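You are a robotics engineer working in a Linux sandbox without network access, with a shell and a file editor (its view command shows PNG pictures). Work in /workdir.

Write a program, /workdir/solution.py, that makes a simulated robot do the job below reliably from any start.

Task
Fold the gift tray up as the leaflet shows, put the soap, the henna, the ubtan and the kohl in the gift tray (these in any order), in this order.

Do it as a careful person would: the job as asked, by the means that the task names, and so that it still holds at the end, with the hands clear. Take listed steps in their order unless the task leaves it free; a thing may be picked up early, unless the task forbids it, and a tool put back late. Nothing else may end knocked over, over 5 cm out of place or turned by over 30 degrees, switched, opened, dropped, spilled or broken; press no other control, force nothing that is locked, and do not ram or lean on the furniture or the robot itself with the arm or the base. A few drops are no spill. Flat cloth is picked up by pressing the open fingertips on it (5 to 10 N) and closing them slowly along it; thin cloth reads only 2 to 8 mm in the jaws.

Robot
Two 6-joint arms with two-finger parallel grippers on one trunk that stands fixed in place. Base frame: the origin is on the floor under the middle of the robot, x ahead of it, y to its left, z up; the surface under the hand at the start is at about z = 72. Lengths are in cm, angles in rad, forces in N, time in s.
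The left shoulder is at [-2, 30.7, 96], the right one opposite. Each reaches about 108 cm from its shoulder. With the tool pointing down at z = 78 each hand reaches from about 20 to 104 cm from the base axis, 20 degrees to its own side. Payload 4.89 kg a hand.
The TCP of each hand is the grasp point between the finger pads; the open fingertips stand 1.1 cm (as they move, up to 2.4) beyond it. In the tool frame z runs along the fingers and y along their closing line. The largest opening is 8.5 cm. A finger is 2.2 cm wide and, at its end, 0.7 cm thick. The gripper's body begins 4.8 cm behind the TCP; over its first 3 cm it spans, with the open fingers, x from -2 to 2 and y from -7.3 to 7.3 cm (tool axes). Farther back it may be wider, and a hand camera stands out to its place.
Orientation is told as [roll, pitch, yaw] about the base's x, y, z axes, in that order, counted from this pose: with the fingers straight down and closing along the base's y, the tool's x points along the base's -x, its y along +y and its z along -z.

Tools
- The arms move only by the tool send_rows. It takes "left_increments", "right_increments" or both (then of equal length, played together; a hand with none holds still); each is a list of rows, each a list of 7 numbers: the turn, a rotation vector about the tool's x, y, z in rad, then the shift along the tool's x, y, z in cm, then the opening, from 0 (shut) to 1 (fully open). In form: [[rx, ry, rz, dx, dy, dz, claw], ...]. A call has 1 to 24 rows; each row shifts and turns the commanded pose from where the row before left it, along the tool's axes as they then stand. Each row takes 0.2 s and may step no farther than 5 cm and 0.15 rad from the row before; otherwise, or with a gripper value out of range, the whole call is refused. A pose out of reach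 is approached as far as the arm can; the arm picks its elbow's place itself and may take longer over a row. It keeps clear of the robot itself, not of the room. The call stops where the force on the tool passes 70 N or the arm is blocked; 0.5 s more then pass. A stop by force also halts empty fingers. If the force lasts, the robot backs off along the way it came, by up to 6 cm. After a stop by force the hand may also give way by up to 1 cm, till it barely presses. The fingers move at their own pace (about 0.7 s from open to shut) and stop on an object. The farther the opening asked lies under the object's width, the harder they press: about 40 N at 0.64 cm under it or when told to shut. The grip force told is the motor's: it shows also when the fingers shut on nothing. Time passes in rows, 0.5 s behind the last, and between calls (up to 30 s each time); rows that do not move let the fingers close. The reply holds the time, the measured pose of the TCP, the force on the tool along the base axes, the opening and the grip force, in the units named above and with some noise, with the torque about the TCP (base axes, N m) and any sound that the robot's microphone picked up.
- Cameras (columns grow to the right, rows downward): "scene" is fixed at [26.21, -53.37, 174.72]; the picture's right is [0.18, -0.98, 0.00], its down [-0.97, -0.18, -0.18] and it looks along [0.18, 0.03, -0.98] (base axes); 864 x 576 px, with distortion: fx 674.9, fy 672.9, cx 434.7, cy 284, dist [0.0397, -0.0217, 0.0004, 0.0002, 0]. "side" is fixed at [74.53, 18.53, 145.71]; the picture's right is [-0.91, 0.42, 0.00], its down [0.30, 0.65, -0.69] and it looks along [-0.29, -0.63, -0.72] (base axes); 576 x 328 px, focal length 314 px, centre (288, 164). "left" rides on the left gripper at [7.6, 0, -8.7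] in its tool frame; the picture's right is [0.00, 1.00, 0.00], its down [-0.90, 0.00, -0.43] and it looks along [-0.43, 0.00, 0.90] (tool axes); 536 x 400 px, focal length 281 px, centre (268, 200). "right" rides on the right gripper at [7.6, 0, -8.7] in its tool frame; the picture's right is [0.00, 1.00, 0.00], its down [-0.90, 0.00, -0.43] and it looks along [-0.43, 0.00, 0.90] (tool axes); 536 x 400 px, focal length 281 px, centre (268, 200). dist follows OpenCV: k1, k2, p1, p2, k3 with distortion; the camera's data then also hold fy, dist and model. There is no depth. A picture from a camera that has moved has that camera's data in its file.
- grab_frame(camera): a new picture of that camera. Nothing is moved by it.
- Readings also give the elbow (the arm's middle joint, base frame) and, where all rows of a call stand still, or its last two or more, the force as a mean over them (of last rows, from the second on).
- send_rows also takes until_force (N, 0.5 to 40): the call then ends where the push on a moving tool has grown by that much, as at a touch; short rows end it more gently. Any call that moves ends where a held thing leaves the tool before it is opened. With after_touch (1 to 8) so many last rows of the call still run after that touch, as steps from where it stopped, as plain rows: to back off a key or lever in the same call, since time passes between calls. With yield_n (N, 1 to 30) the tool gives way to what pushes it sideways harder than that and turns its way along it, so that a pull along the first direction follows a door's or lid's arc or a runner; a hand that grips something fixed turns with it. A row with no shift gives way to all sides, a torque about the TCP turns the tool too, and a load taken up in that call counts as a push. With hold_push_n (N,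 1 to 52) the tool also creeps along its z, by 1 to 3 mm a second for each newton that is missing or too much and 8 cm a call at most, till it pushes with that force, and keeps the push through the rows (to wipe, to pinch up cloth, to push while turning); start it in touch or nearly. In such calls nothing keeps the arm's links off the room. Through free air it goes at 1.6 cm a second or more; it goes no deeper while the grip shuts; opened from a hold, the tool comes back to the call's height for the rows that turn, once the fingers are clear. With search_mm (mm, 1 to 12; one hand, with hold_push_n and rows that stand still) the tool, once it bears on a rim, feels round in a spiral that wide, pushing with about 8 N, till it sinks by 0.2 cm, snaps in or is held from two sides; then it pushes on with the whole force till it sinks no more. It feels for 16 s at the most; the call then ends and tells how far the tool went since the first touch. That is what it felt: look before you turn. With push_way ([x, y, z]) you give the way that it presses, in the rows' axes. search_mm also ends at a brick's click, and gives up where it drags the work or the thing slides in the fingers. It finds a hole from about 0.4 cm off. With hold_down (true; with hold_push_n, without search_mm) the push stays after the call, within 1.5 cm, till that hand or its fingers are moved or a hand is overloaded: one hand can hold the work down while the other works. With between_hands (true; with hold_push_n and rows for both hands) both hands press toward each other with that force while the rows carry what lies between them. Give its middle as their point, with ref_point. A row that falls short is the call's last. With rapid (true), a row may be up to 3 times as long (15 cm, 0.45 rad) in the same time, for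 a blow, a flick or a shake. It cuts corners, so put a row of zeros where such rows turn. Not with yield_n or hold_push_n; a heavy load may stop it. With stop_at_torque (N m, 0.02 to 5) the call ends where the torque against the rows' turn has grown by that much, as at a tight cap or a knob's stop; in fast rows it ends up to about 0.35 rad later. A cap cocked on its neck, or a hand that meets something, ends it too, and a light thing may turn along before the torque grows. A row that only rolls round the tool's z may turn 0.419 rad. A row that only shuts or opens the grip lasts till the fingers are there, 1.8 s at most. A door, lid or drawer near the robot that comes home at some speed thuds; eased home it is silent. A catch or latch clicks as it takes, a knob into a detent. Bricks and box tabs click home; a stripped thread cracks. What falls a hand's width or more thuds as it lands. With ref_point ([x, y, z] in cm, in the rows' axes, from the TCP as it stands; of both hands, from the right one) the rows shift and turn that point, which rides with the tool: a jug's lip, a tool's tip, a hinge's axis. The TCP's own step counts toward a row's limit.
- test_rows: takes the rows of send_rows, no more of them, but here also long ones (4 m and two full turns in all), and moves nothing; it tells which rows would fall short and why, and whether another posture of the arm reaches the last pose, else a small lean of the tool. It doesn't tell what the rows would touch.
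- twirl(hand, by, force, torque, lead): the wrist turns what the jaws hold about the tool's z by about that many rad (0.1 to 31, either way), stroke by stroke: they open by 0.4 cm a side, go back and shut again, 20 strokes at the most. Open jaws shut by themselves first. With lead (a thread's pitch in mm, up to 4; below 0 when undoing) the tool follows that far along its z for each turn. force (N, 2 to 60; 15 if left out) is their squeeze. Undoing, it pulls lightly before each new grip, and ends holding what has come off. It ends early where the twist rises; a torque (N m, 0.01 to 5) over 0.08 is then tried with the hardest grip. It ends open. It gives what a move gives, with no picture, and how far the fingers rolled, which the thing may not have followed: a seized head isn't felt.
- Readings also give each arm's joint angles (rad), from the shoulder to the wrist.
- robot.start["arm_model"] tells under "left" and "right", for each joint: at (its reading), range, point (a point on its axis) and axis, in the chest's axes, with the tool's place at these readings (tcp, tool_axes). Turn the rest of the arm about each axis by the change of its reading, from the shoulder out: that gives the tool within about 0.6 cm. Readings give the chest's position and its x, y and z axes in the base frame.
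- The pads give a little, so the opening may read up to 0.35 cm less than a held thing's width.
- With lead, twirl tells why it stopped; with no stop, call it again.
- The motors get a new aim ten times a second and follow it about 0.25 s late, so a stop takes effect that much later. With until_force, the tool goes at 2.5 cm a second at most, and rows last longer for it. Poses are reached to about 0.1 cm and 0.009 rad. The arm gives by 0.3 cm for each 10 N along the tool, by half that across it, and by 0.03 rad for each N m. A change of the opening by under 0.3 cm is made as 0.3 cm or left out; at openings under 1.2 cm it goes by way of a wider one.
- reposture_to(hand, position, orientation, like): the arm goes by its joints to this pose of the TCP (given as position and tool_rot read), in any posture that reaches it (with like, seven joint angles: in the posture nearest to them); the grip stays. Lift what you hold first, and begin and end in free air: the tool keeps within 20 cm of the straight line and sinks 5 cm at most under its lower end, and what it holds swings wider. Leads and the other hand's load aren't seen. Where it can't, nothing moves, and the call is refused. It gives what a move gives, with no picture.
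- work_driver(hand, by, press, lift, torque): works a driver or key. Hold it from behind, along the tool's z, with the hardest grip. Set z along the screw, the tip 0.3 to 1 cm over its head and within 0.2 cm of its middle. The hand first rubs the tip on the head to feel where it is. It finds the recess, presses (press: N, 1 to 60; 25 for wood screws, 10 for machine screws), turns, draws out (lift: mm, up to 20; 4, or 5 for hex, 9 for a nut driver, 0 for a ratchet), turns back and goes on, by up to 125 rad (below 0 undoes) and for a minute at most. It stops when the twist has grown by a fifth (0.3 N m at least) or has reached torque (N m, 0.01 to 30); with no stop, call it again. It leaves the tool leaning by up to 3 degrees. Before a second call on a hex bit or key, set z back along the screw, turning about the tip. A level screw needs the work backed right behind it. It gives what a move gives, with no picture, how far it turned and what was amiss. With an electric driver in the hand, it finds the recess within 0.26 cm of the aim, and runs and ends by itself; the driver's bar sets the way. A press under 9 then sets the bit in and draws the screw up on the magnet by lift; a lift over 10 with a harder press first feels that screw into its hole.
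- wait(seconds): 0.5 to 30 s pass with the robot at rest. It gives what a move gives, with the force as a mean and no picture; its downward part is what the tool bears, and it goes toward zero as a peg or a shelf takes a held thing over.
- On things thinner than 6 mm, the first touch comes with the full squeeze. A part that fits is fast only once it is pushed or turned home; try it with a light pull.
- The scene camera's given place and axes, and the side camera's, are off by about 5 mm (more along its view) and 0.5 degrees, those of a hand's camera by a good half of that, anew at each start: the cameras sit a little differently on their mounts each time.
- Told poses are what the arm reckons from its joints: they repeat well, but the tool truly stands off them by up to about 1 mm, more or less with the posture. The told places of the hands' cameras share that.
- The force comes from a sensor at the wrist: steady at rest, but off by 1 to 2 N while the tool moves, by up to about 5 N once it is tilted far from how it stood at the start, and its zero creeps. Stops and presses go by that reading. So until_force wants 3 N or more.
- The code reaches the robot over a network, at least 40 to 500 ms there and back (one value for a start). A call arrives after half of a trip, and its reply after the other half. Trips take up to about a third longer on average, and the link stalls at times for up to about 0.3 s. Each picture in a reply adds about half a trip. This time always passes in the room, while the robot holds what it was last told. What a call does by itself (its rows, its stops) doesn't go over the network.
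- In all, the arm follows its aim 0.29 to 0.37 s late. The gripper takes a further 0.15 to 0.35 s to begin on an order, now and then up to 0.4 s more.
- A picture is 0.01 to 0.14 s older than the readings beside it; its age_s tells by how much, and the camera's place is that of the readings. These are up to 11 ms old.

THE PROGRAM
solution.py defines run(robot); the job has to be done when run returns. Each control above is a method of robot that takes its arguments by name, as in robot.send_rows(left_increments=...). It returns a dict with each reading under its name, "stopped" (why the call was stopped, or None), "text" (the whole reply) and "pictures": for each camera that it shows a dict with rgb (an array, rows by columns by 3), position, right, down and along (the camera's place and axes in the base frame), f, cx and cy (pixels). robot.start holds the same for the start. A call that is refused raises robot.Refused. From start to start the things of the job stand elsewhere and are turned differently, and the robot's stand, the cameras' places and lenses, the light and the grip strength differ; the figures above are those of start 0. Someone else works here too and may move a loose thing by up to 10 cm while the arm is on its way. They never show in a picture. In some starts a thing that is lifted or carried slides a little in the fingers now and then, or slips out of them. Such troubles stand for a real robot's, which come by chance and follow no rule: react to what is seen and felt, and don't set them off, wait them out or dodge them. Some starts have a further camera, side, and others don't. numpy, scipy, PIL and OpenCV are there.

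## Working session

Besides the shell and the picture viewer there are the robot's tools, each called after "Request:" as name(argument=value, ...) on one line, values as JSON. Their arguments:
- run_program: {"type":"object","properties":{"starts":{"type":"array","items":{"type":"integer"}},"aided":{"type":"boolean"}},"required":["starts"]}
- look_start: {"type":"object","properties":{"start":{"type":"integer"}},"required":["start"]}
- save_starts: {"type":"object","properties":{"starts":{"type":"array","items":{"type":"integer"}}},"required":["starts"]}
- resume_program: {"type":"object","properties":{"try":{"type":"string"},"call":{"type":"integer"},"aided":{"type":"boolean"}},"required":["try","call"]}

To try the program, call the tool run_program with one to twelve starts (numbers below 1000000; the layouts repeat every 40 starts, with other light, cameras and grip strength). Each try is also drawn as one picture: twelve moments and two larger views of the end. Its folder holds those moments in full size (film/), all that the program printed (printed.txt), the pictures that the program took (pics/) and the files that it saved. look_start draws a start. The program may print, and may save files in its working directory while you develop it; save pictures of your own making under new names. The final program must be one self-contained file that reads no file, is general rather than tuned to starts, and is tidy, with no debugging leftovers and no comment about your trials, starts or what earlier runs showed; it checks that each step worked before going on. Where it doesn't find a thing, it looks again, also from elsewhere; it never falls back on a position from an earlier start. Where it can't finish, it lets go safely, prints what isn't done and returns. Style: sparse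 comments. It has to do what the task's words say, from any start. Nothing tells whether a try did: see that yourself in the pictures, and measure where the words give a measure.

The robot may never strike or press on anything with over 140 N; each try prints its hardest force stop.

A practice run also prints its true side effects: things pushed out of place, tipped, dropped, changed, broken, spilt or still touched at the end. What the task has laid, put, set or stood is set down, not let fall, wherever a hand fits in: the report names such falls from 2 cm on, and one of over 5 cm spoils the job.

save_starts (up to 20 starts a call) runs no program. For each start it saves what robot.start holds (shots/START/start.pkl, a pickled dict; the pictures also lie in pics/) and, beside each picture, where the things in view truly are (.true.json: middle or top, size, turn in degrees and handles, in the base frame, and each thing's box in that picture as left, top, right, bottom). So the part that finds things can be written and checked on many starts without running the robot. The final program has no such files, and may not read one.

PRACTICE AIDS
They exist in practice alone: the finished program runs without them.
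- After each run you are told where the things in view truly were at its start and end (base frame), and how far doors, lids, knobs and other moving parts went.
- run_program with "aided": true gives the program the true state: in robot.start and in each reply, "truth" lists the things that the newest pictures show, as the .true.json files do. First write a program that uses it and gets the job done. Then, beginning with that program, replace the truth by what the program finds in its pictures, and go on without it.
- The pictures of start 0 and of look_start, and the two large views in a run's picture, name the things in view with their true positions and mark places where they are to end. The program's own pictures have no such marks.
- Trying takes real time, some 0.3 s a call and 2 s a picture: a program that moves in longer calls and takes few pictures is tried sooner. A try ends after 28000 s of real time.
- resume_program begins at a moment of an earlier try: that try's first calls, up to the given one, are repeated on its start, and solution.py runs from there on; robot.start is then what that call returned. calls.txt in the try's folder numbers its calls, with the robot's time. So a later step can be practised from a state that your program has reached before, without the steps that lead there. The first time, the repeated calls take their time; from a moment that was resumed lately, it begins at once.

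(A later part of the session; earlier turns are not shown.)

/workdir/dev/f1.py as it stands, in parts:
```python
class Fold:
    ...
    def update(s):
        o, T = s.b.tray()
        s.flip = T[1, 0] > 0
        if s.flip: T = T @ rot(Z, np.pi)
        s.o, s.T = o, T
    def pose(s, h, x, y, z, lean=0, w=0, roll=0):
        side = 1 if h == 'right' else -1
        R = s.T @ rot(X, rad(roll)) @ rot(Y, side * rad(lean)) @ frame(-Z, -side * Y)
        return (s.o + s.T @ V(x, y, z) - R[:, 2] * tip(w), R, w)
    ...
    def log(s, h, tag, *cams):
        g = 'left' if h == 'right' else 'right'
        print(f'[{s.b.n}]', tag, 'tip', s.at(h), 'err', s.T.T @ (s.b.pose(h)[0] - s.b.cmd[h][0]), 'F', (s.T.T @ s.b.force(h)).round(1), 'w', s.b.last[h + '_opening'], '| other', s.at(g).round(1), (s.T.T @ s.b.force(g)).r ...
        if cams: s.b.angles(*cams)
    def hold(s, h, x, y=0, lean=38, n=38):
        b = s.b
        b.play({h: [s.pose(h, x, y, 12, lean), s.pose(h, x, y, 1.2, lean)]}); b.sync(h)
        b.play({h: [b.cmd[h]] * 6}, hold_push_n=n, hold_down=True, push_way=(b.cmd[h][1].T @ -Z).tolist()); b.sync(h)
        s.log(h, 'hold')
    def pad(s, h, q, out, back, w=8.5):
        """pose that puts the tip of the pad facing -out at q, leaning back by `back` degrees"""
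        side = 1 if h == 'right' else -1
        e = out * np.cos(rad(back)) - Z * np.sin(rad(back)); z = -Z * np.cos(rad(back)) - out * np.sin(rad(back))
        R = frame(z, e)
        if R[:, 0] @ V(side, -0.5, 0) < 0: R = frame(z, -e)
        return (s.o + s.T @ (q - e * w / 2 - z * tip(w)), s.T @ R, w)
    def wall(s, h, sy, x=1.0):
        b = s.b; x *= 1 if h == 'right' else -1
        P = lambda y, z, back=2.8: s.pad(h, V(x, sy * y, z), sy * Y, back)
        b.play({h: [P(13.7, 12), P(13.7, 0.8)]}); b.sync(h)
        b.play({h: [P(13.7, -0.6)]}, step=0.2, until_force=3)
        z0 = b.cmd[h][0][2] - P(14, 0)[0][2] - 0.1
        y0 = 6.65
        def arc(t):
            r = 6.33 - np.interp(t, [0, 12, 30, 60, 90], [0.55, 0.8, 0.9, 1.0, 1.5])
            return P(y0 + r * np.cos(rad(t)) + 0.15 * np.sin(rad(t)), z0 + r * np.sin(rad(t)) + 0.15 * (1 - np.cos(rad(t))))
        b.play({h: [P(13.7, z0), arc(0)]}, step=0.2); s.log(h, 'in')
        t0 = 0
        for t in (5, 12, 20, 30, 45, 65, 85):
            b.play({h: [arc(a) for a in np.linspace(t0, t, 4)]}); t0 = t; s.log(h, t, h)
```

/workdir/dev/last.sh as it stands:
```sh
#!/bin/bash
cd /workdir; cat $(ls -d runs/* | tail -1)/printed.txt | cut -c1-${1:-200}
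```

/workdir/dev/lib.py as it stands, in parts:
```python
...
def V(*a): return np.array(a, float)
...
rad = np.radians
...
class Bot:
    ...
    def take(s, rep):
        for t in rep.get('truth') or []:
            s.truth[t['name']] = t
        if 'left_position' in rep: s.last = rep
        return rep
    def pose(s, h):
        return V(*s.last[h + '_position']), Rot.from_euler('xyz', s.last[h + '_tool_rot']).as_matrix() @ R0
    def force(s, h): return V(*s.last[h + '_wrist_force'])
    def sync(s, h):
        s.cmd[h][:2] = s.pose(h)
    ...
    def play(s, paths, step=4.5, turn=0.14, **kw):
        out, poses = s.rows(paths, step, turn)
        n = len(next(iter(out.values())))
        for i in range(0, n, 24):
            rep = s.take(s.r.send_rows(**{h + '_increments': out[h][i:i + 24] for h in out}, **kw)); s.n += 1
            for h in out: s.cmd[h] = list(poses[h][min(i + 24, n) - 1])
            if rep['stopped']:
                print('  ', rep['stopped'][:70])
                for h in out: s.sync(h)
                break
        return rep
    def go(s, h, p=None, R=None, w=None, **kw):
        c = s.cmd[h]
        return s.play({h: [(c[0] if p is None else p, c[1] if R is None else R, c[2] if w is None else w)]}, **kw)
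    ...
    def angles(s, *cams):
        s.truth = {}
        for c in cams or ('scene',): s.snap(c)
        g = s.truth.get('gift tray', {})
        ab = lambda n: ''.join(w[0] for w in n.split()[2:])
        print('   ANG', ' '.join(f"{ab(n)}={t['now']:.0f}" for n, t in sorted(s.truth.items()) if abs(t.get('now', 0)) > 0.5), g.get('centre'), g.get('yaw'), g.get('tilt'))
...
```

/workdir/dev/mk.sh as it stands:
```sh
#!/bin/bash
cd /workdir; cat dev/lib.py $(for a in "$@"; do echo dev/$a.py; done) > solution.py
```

Request:
run_program(starts=[13], aided=true)

```text
start 13: the program ran to its end; ended at 31 s after 20 calls; force stops 0; side effects: gift tray is still touched; gift tray front is still touched; picture: runs/016_start13/film.png
truly, at the start (base frame, cm): gift tray middle [59.5, -19.4, 72.1], turned -51.0 degrees; soap middle [32.0, 5.9, 73.3], turned -109.0 degrees; gift tray inside top [59.8, -19.1, 72.3], turned -51.0 degrees; henna middle [69.1, -45.8, 73.1], turned -159.0 degrees; ubtan middle [53.8, 25.0, 73.5], turned -159.0 degrees; kohl middle [91.5, -38.4, 73.1], turned 4.0 degrees; gift tray left back ear middle [58.7, -2.8, 72.1], turned to 0.0 degrees (shut 90.0, open 0.0); gift tray left wall top middle [48.6, -5.7, 72.1], turned to 0.0 degrees (shut 90.0, open 0.0); gift tray left inner wall middle [46.5, -3.0, 72.1], turned to 0.0 degrees (shut 90.0, open 0.0); gift tray left outer wall middle [50.8, -8.4, 72.1], turned to 0.0 degrees (shut 90.0, open 0.0); gift tray back wall middle [67.2, -13.3, 72.1], turned to 0.0 degrees (shut 90.0, open 0.0); leaflet middle [86.2, -11.5, 85.3], turned -57.0 degrees; gift tray right front ear middle [60.3, -36.0, 72.1], turned to 0.0 degrees (shut 90.0, open 0.0); gift tray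 right wall top middle [70.4, -33.1, 72.1], turned to 0.0 degrees (shut 90.0, open 0.0); gift tray right inner wall middle [72.5, -35.7, 72.1], turned to 0.0 degrees (shut 90.0, open 0.0); gift tray right outer wall middle [68.2, -30.3, 72.1], turned to 0.0 degrees (shut 90.0, open 0.0)
truly, at the end (base frame, cm): gift tray middle [59.8, -19.3, 72.1], turned -51.0 degrees; soap middle [32.0, 5.9, 73.3], turned -109.0 degrees; gift tray inside top [60.1, -19.0, 72.3], turned -51.0 degrees; henna middle [69.1, -45.8, 73.1], turned -159.0 degrees; ubtan middle [53.8, 25.0, 73.5], turned -159.0 degrees; kohl middle [91.5, -38.4, 73.1], turned 4.0 degrees; gift tray front wall middle [54.1, -23.9, 75.2], turned to 77.0 degrees (shut 90.0, open 0.0); gift tray left outer wall middle [51.0, -8.4, 72.2], turned to 0.1 degrees (shut 90.0, open 0.0); gift tray back wall middle [67.4, -13.1, 72.2], turned to 0.0 degrees (shut 90.0, open 0.0); gift tray left front ear middle [45.6, -13.4, 75.1], turned to 0.0 degrees (shut 90.0, open 0.0); gift tray right front ear middle [62.6, -34.3, 75.1], turned to 0.0 degrees (shut 90.0, open 0.0); gift tray left wall top middle [48.8, -5.7, 72.2], turned to 0.0 degrees (shut 90.0, open 0.0); gift tray left back ear middle [58.8, -2.7, 72.2], turned to 0.1 degrees (shut 90.0, open 0.0); gift tray right outer wall middle [68.6, -30.1, 72.2], turned to 0.1 degrees (shut 90.0, open 0.0); gift tray left inner wall middle [46.6, -3.0, 72.2], turned to 0.0 degrees (shut 90.0, open 0.0); gift tray right wall top middle [70.8, -32.8, 72.2], turned to -0.0 degrees (shut 90.0, open 0.0)
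truly, parts that move: gift tray left back ear turns from 90 (shut) to 0 (open) degrees: 0 at the start, 0 to 0.1 on the way, 0.1 at the end; gift tray left wall top turns from 90 (shut) to 0 (open) degrees: 0 at the start, 0 to 0 on the way, 0 at the end; gift tray left inner wall turns from 90 (shut) to 0 (open) degrees: 0 at the start, 0 to 0 on the way, 0 at the end; gift tray left outer wall turns from 90 (shut) to 0 (open) degrees: 0 at the start, 0 to 0.1 on the way, 0.1 at the end; gift tray back wall turns from 90 (shut) to 0 (open) degrees: 0 at the start, 0 to 0 on the way, 0 at the end; gift tray right front ear turns from 90 (shut) to 0 (open) degrees: 0 at the start, 0 to 0 on the way, 0 at the end; gift tray right wall top turns from 90 (shut) to 0 (open) degrees: 0 at the start, 0 to 0 on the way, -0 at the end; gift tray right inner wall turns from 90 (shut) to 0 (open) degrees: 0 at the start, 0 to 0 on the way, 0 at the end
[3] hold tip [-2.44  0.07  0.84] err [0. 0. 0.] F [-6.4 -1.6 38.7] w 0.0 | other [14.9 -0.  22.1] [-0.   0.1 -0.3]
   stopped in row 7 (right hand): the force on the tool changed by as muc
[6] in tip [ 1.05 -8.58  0.18] err [ 0.05 -0.39  0.05] F [  0.7 -10.3   3.4] w 8.55 | other [-2.4  0.1  0.8] [-6.  -1.4 38.3]
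[7] 5 tip [ 1.09 -8.48  0.47] err [ 0.09 -0.4  -0.16] F [  1.8 -11.4  -1.1] w 8.55 | other [-2.4  0.1  0.8] [-5.9 -0.2 38.2]
   ANG fw=2 [59.6, -19.4, 72.1] -51.0 0
[9] 12 tip [ 1.08 -8.35  1.16] err [ 0.08 -0.49 -0.12] F [  3.5 -13.8  -1.5] w 8.55 | other [-2.4  0.1  0.8] [-5.7  0.2 38.3]
   ANG fw=9 [59.7, -19.4, 72.1] -51.0 0
[11] 20 tip [ 1.1  -8.06  1.87] err [ 0.11 -0.44 -0.15] F [  3.1 -12.   -1.8] w 8.55 | other [-2.4  0.2  0.8] [-6.2  1.6 38.4]
   ANG fw=15 [59.8, -19.3, 72.1] -51.0 0
[13] 30 tip [ 1.1  -7.72  2.74] err [ 0.1  -0.52 -0.13] F [  2.  -15.1   1.1] w 8.55 | other [-2.4  0.2  0.8] [-6.3  2.4 38.2]
   ANG fw=23 [59.8, -19.3, 72.1] -51.0 0
[15] 45 tip [ 1.1  -6.88  4.06] err [ 0.11 -0.55  0.08] F [  2.4 -14.7   5.9] w 8.55 | other [-2.4  0.3  0.9] [-5.5  2.2 37.6]
   ANG fw=38 [59.8, -19.3, 72.1] -51.0 0
[17] 65 tip [ 1.11 -5.22  5.49] err [ 0.11 -0.43  0.52] F [  2.  -14.9  15.8] w 8.55 | other [-2.4  0.3  0.9] [-5.3  2.6 37.5]
   ANG fw=58 [59.8, -19.3, 72.1] -51.0 0
[19] 85 tip [ 1.09 -3.3   6.24] err [ 0.1  -0.28  1.08] F [ -1.8 -10.5  28.5] w 8.55 | other [-2.4  0.3  0.9] [-4.9  2.4 37.4]
   ANG fw=77 [59.8, -19.3, 72.1] -51.0 0
```

```bash
cd /workdir
python3 - <<'E'
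s=open('/workdir/dev/f1.py').read()
i=s.index("    def wall(")
s=s[:i]+'''    def table(s, h, P):
        b = s.b
        b.play({h: [P(12), P(0.8)]}); b.sync(h)
        b.play({h: [P(-0.6)]}, step=0.2, until_force=3)
        return b.cmd[h][0][2] - P(0)[0][2] - 0.1
    def wall(s, h, sy, over=160):
        b = s.b; side = 1 if h == 'right' else -1
        P = lambda y, z, back=2.8: s.pad(h, V(side, sy * y, z), sy * Y, back)
        z0 = s.table(h, lambda z: P(13.7, z))
        def arc(t, dr=0):
            r = 6.33 - np.interp(t, [0, 12, 30, 60, 90], [0.55, 0.8, 0.8, 0.6, 0.4]) + dr
            return P(6.65 + r * np.cos(rad(t)) + 0.15 * np.sin(rad(t)), z0 + r * np.sin(rad(t)) + 0.15 * (1 - np.cos(rad(t))))
        b.play({h: [P(13.7, z0), arc(0)]}, step=0.2); s.log(h, 'in')
        b.play({h: [arc(a) for a in np.linspace(0, 100, 21)]}); s.log(h, 'up')
        Q = lambda y, z: s.pose(h, 4 * side, sy * (y + 0.75), z)
        def arc2(t, r=5.0): return Q(6.65 + r * np.cos(rad(t)) + 0.15 * np.sin(rad(t)), 0.15 + r * np.sin(rad(t)) - 0.15 * np.cos(rad(t)))
        b.play({h: [arc(a) for a in np.linspace(100, 65, 5)] + [arc(62, 1.5), Q(12, 9), Q(13.5, 9), Q(13.5, 9), Q(13.5, 9), Q(13.5, 3.2)]})
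        b.angles(h)
        b.play({h: [Q(11.5, 3.2), Q(10, 3.9), Q(8.5, 4.4)] + [arc2(a) for a in np.linspace(95, over, 10)]}, step=1); s.log(h, 'over', h)
        b.play({h: [arc2(a) for a in np.linspace(over, 80, 8)] + [Q(9, 5), Q(9, 12)]}); b.angles(h); s.update()
    def ear(s, h, sy, over=175):
        b = s.b; side = 1 if h == 'right' else -1
        def arc(t, z=3.8, r=4.3):
            c, n = np.cos(rad(t)), np.sin(rad(t))
            return s.pose(h, side * (10.48 + r * c + 1.4 * n), sy * (6.65 - r * n + 1.4 * c), z)
        b.play({h: [arc(-65, 12), arc(-65)]})
        b.play({h: [arc(a) for a in np.linspace(-55, over, 22)]}); s.log(h, 'ear', h)
        b.play({h: [arc(a) for a in np.linspace(over, 95, 7)] + [arc(95, 12)]}); b.angles(h); s.update()
    def release(s, h):
        b = s.b; b.sync(h); b.go(h, b.cmd[h][0] + Z * 11)
        b.play({h: [s.pose(h, 9 if h == 'right' else -9, 0, 13, 10)]})
    def end1(s, h):
        b = s.b; side = 1 if h == 'right' else -1
        P = lambda x, z, lean=0: s.pose(h, side * (10.83 + x + 1.1), 0, z, lean)
        z0 = s.table(h, lambda z: P(14, z))
        def arc(t, dr=0):
            r = 13.2 - np.interp(t, [0, 10, 30, 90], [0.35, 0.5, 0.5, 0.45]) + dr
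            return P(r * np.cos(rad(t)) + 0.15 * np.sin(rad(t)), z0 + r * np.sin(rad(t)) + 0.15 * (1 - np.cos(rad(t))))
        b.play({h: [P(14, z0), arc(0)]}, step=0.2); s.log(h, 'in')
        t0 = 0
        for t in (5, 15, 40, 75):
            b.play({h: [arc(a) for a in np.linspace(t0, t, 8)]}); t0 = t; s.log(h, t, h)
        b.play({h: [arc(a) for a in np.linspace(75, 50, 4)] + [arc(48, 2)]}); s.log(h, 'off', h)
'''
open('/workdir/dev/f1.py','w').write(s)
s=open('/workdir/dev/lib.py').read()
s=s.replace("print('  ', rep['stopped'][:70])","if 'until_force' not in kw: print('  ', rep['stopped'][:90])")
s=s.replace("        if 'left_position' in rep: s.last = rep\n","        if 'left_position' in rep: s.last = rep\n        extra = rep.get('text', '').split('chest axes')[-1].split('\\n')[1:]\n        if extra and not rep.get('stopped') and 'picture' not in extra[0]: print('   TXT', ' '.join(extra)[:250])\n")
open('/workdir/dev/lib.py','w').write(s)
E
cat > dev/e8.py <<'E'
def run(robot):
    b = Bot(robot); f = Fold(b)
    b.play({'left': [f.pose('left', -15, 0, 22)], 'right': [f.pose('right', 15, 0, 22)]}); b.sync('left'); b.sync('right')
    f.hold('left', -2.5)
    f.wall('right', -1, 150)
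    f.wall('right', 1, 162)
    f.ear('right', -1, 165)
    f.ear('right', 1, 180)
    f.end1('right')
    b.angles('scene', 'side')
E
dev/mk.sh f1 e8
```

```text
(no output)
```

Request:
run_program(starts=[13], aided=true)

```text
start 13: the program ran to its end; ended at 101 s after 48 calls; force stops 1, the hardest at 89 N; side effects: gift tray is still touched; picture: runs/017_start13/film.png
truly, at the start (base frame, cm): gift tray middle [59.5, -19.4, 72.1], turned -51.0 degrees; soap middle [32.0, 5.9, 73.3], turned -109.0 degrees; gift tray inside top [59.8, -19.1, 72.3], turned -51.0 degrees; henna middle [69.1, -45.8, 73.1], turned -159.0 degrees; ubtan middle [53.8, 25.0, 73.5], turned -159.0 degrees; kohl middle [91.5, -38.4, 73.1], turned 4.0 degrees; gift tray left back ear middle [58.7, -2.8, 72.1], turned to 0.0 degrees (shut 90.0, open 0.0); gift tray left wall top middle [48.6, -5.7, 72.1], turned to 0.0 degrees (shut 90.0, open 0.0); gift tray left inner wall middle [46.5, -3.0, 72.1], turned to 0.0 degrees (shut 90.0, open 0.0); gift tray left outer wall middle [50.8, -8.4, 72.1], turned to 0.0 degrees (shut 90.0, open 0.0); gift tray back wall middle [67.2, -13.3, 72.1], turned to 0.0 degrees (shut 90.0, open 0.0); leaflet middle [86.2, -11.5, 85.3], turned -57.0 degrees; gift tray right front ear middle [60.3, -36.0, 72.1], turned to 0.0 degrees (shut 90.0, open 0.0); gift tray right wall top middle [70.4, -33.1, 72.1], turned to 0.0 degrees (shut 90.0, open 0.0); gift tray right inner wall middle [72.5, -35.7, 72.1], turned to 0.0 degrees (shut 90.0, open 0.0); gift tray right outer wall middle [68.2, -30.3, 72.1], turned to 0.0 degrees (shut 90.0, open 0.0)
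truly, at the end (base frame, cm): gift tray middle [58.6, -19.7, 72.1], turned -61.0 degrees; soap middle [32.0, 5.9, 73.3], turned -109.0 degrees; gift tray inside top [59.0, -19.6, 72.3], turned -61.0 degrees; henna middle [68.4, -45.0, 73.1], turned -157.0 degrees; ubtan middle [53.8, 25.0, 73.5], turned -159.0 degrees; kohl middle [91.5, -38.4, 73.1], turned 4.0 degrees; gift tray back wall middle [66.1, -15.7, 74.7], turned to 53.4 degrees (shut 90.0, open 0.0); gift tray left outer wall middle [51.9, -7.5, 72.2], turned to 0.1 degrees (shut 90.0, open 0.0); gift tray front wall middle [50.0, -24.4, 72.5], turned to 6.3 degrees (shut 90.0, open 0.0); gift tray left back ear middle [59.6, -3.9, 74.6], turned to 0.1 degrees (shut 90.0, open 0.0); gift tray left front ear middle [43.7, -12.6, 72.5], turned to 0.0 degrees (shut 90.0, open 0.0); gift tray left wall top middle [50.2, -4.4, 72.2], turned to 0.0 degrees (shut 90.0, open 0.0); gift tray right inner wall middle [68.7, -38.1, 72.2], turned to -0.0 degrees (shut 90.0, open 0.0); gift tray right wall top middle [67.0, -35.1, 72.2], turned to -0.0 degrees (shut 90.0, open 0.0); gift tray right back ear middle [69.2, -26.5, 76.3], turned to 80.3 degrees (shut 90.0, open 0.0); gift tray right outer wall middle [65.3, -32.0, 72.2], turned to 0.0 degrees (shut 90.0, open 0.0)
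truly, parts that move: gift tray left back ear turns from 90 (shut) to 0 (open) degrees: 0 at the start, 0 to 0.1 on the way, 0.1 at the end; gift tray left wall top turns from 90 (shut) to 0 (open) degrees: 0 at the start, 0 to 0 on the way, 0 at the end; gift tray left inner wall turns from 90 (shut) to 0 (open) degrees: 0 at the start, 0 to 0 on the way, -0 at the end; gift tray left outer wall turns from 90 (shut) to 0 (open) degrees: 0 at the start, 0 to 0.1 on the way, 0.1 at the end; gift tray back wall turns from 90 (shut) to 0 (open) degrees: 0 at the start, 0 to 117 on the way, 53.4 at the end; gift tray right front ear turns from 90 (shut) to 0 (open) degrees: 0 at the start, 0 to 0 on the way, 0 at the end; gift tray right wall top turns from 90 (shut) to 0 (open) degrees: 0 at the start, 0 to 0 on the way, -0 at the end; gift tray right inner wall turns from 90 (shut) to 0 (open) degrees: 0 at the start, 0 to 0 on the way, -0 at the end
06  0.12 -0.12] F [-0.2 -0.1  0. ] w 0.0 | other [-2.5  0.1  0.8] [-5.7  2.4 38.7]
   ANG fw=6 [59.8, -19.2, 72.1] -51.0 0
   ANG fw=6 [59.8, -19.3, 72.1] -51.0 0
[16] in tip [1.07 8.56 0.24] err [0.07 0.36 0.12] F [ 0.  12.   0.5] w 8.55 | other [-2.6 -0.3  0.8] [-4.4  0.9 38.5]
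[17] up tip [1.   1.77 6.56] err [-0.01  0.23  0.42] F [-1.5  3.4  7.6] w 8.55 | other [-2.6 -0.4  0.8] [-5.6 -1.5 38.4]
   ANG bw=45 fw=6 [59.6, -19.4, 72.1] -52.0 0
[20] over tip [4.2  3.73 3.86] err [0.2  0.99 2.02] F [ 0.1 23.8 35.7] w 0.0 | other [-2.6 -0.9  0.8] [ -2.3 -17.6  35.8]
   ANG bw=117 fw=6 [58.5, -19.9, 72.1] -60.0 0
   ANG bw=62 fw=6 [58.6, -19.8, 72.1] -61.0 0
[25] ear tip [ 6.67 -4.2   3.95] err [-0.02 -0.    0.15] F [ 0.1  0.3 -0.3] w 0.0 | other [-2.3  0.2  0.8] [-4.4 -8.6 39. ]
   ANG bw=62 fw=6 [58.6, -19.8, 72.1] -61.0 0
   ANG bw=62 fw=6 [58.6, -19.8, 72.1] -61.0 0
[30] ear tip [6.12 5.17 3.82] err [-0.07 -0.06  0.02] F [-0.1 -0.5 -0.2] w 0.0 | other [-2.3  0.2  0.8] [-3.9 -8.8 39.5]
   ANG bw=53 fw=6 rbe=152 [58.6, -19.8, 72.1] -61.0 0
   ANG bw=53 fw=6 rbe=80 [58.6, -19.8, 72.1] -61.0 0
   stopped in row 7 (right hand): the force on the tool passed its limit at 89 N (the reading
   TXT stops so far: 1, the hardest at 89 N
[36] in tip [24.87 -0.1   2.18] err [ 0.09 -0.1   0.08] F [1.6 0.6 2.9] w 0.0 | other [-2.3  0.2  0.9] [1.3 0.3 0.4]
   TXT stops so far: 1, the hardest at 89 N
[37] 5 tip [24.65 -0.03  3.22] err [-0.02 -0.03  0.01] F [-0.   0.1 -0.4] w 0.0 | other [-2.3  0.2  0.9] [1.2 0.9 0.8]
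   ANG bw=53 fw=6 rbe=80 [58.6, -19.7, 72.1] -61.0 0
   TXT stops so far: 1, the hardest at 89 N
[39] 15 tip [24.29 -0.01  5.42] err [ 0.06 -0.01  0.03] F [-0.3  0.1 -0.3] w 0.0 | other [-2.3  0.2  0.9] [0.9 0.5 0.8]
   ANG bw=53 fw=6 rbe=80 [58.6, -19.7, 72.1] -61.0 0
   TXT stops so far: 1, the hardest at 89 N
[41] 40 tip [21.77 -0.04 10.3 ] err [ 0.01 -0.04 -0.  ] F [ 0.1  0.4 -0.5] w 0.0 | other [-2.3  0.2  0.9] [0.6 0.3 0.9]
   ANG bw=53 fw=6 rbe=80 [58.6, -19.7, 72.1] -61.0 0
   TXT stops so far: 1, the hardest at 89 N
[43] 75 tip [15.43 -0.02 14.56] err [ 0.05 -0.01  0.05] F [-0.1 -0.  -0.2] w 0.0 | other [-2.3  0.2  0.9] [0.9 0.5 0.3]
   ANG bw=53 fw=6 rbe=80 [58.6, -19.7, 72.1] -61.0 0
   TXT stops so far: 1, the hardest at 89 N
[45] off tip [21.91 -0.04 13.11] err [ 0.03 -0.04  0.02] F [-0.7  0.2 -0.1] w 0.0 | other [-2.3  0.2  0.9] [0.8 0.4 1.3]
   ANG bw=53 fw=6 rbe=80 [58.6, -19.7, 72.1] -61.0 0
   ANG bw=53 fw=6 rbe=80 [58.6, -19.7, 72.1] -61.0 0
```

```bash
cd /workdir; dev/last.sh | head -16
```

```text
[3] hold tip [-2.52 -0.05  0.84] err [0. 0. 0.] F [-6.1 -1.5 37. ] w 0.0 | other [14.9 -0.  22.1] [ 0.2 -0.1 -0.1]
[6] in tip [ 0.98 -8.53  0.17] err [-0.02 -0.33 -0.01] F [  0.9 -12.9   3.9] w 8.55 | other [-2.5 -0.   0.8] [-6.  -1.  38.8]
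[7] up tip [ 1.04 -1.47  6.08] err [ 0.04  0.06 -0.11] F [-0.1 -0.2 -0.2] w 8.52 | other [-2.5  0.1  0.8] [-5.7  2.4 38.4]
   ANG fw=6 [59.8, -19.2, 72.1] -51.0 0
[10] over tip [ 4.05 -3.03  2.66] err [ 0.06  0.12 -0.12] F [-0.2 -0.1  0. ] w 0.0 | other [-2.5  0.1  0.8] [-5.7  2.4 38.7]
   ANG fw=6 [59.8, -19.2, 72.1] -51.0 0
   ANG fw=6 [59.8, -19.3, 72.1] -51.0 0
[16] in tip [1.07 8.56 0.24] err [0.07 0.36 0.12] F [ 0.  12.   0.5] w 8.55 | other [-2.6 -0.3  0.8] [-4.4  0.9 38.5]
[17] up tip [1.   1.77 6.56] err [-0.01  0.23  0.42] F [-1.5  3.4  7.6] w 8.55 | other [-2.6 -0.4  0.8] [-5.6 -1.5 38.4]
   ANG bw=45 fw=6 [59.6, -19.4, 72.1] -52.0 0
[20] over tip [4.2  3.73 3.86] err [0.2  0.99 2.02] F [ 0.1 23.8 35.7] w 0.0 | other [-2.6 -0.9  0.8] [ -2.3 -17.6  35.8]
   ANG bw=117 fw=6 [58.5, -19.9, 72.1] -60.0 0
   ANG bw=62 fw=6 [58.6, -19.8, 72.1] -61.0 0
[25] ear tip [ 6.67 -4.2   3.95] err [-0.02 -0.    0.15] F [ 0.1  0.3 -0.3] w 0.0 | other [-2.3  0.2  0.8] [-4.4 -8.6 39. ]
   ANG bw=62 fw=6 [58.6, -19.8, 72.1] -61.0 0
   ANG bw=62 fw=6 [58.6, -19.8, 72.1] -61.0 0
```

```bash
cd /workdir && ls -la . dev && cat dev/mk.sh dev/last.sh
```

```text
.:
total 48
drwxr-xr-x  7 agent agent  4096 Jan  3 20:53 .
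drwxr-xr-x 22 root  root   4096 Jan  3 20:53 ..
drwxr-xr-x  2 agent agent  4096 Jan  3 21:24 dev
-rw-r--r--  1 agent agent   941 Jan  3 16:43 geo.py
drwxr-xr-x  2 agent agent  4096 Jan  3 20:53 pics
drwxr-xr-x 17 agent agent  4096 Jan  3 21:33 runs
drwxr-xr-x 32 agent agent  4096 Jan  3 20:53 shots
-rw-r--r--  1 agent agent 10980 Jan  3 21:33 solution.py
drwxr-xr-x  3 agent agent  4096 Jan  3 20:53 start0

dev:
total 80
drwxr-xr-x 2 agent agent 4096 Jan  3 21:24 .
drwxr-xr-x 7 agent agent 4096 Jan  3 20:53 ..
-rw-r--r-- 1 agent agent 1017 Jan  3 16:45 e1.py
-rw-r--r-- 1 agent agent 1350 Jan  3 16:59 e2.py
-rw-r--r-- 1 agent agent 1734 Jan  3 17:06 e3.py
-rw-r--r-- 1 agent agent 1500 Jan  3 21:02 e4.py
-rw-r--r-- 1 agent agent 1547 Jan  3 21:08 e5.py
-rw-r--r-- 1 agent agent 1219 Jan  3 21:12 e6.py
-rw-r--r-- 1 agent agent 1439 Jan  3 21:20 e7.py
-rw-r--r-- 1 agent agent  358 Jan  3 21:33 e8.py
-rw-r--r-- 1 agent agent 4427 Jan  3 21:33 f1.py
-rwxr-xr-x 1 agent agent   87 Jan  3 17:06 last.sh
-rw-r--r-- 1 agent agent 6195 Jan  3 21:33 lib.py
-rwxr-xr-x 1 agent agent   96 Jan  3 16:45 mk.sh
-rw-r--r-- 1 agent agent  605 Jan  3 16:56 mont.py
-rw-r--r-- 1 agent agent 1262 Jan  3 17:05 t1.py
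-rw-r--r-- 1 agent agent  561 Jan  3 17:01 tops.py
-rw-r--r-- 1 agent agent 1130 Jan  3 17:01 vis.py
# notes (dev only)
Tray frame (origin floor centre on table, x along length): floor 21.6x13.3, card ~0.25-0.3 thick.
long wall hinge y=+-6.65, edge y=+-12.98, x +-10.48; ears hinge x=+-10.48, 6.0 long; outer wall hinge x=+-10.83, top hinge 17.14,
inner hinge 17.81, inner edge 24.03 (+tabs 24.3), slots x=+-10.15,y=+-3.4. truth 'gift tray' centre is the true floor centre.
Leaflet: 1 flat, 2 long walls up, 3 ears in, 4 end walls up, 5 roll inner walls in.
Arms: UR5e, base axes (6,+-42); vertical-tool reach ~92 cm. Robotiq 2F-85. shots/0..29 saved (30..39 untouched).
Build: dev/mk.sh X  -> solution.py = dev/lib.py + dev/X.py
Moves return no pictures. wrist force = force on tool (+z when pressing). stiffness ~ 0.43 cm/10N vertical. tip(w) formula in lib ok.
Commanded pose persists between calls except after a stop. 'held thing left the tool' stops calls (then cmd = measured).
Table ~125x60; blank centre 13-22 cm from front edge, rel yaw +-45; leaflet foot ~33 cm from edge; goods may lie 1-2 cm from blank.
One-hand edge pinch + roll (inner finger on floor, outer on edge): flap follows to 4-9 deg then slips; springs back to 1-2 deg.
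dev/last.sh prints last run's output; dev/mont.py out cols scale files; dev/vis.py project/ortho/load
Long wall crease: yields ~0.25 Nm (5N at 5cm, reached by ~15deg). Springback: 30->13, 87->~45, 120->~68. card/finger mu ~0.45; drag by pressing slips ~10%.
ik() in lib is exact. right arm can't tilt outward close to its base (q4 max 2.78).
resume: runs/007_start13 call 27 = blank overhanging, left holds down.
#!/bin/bash
cd /workdir; cat dev/lib.py $(for a in "$@"; do echo dev/$a.py; done) > solution.py
#!/bin/bash
cd /workdir; cat $(ls -d runs/* | tail -1)/printed.txt | cut -c1-${1:-200}
```

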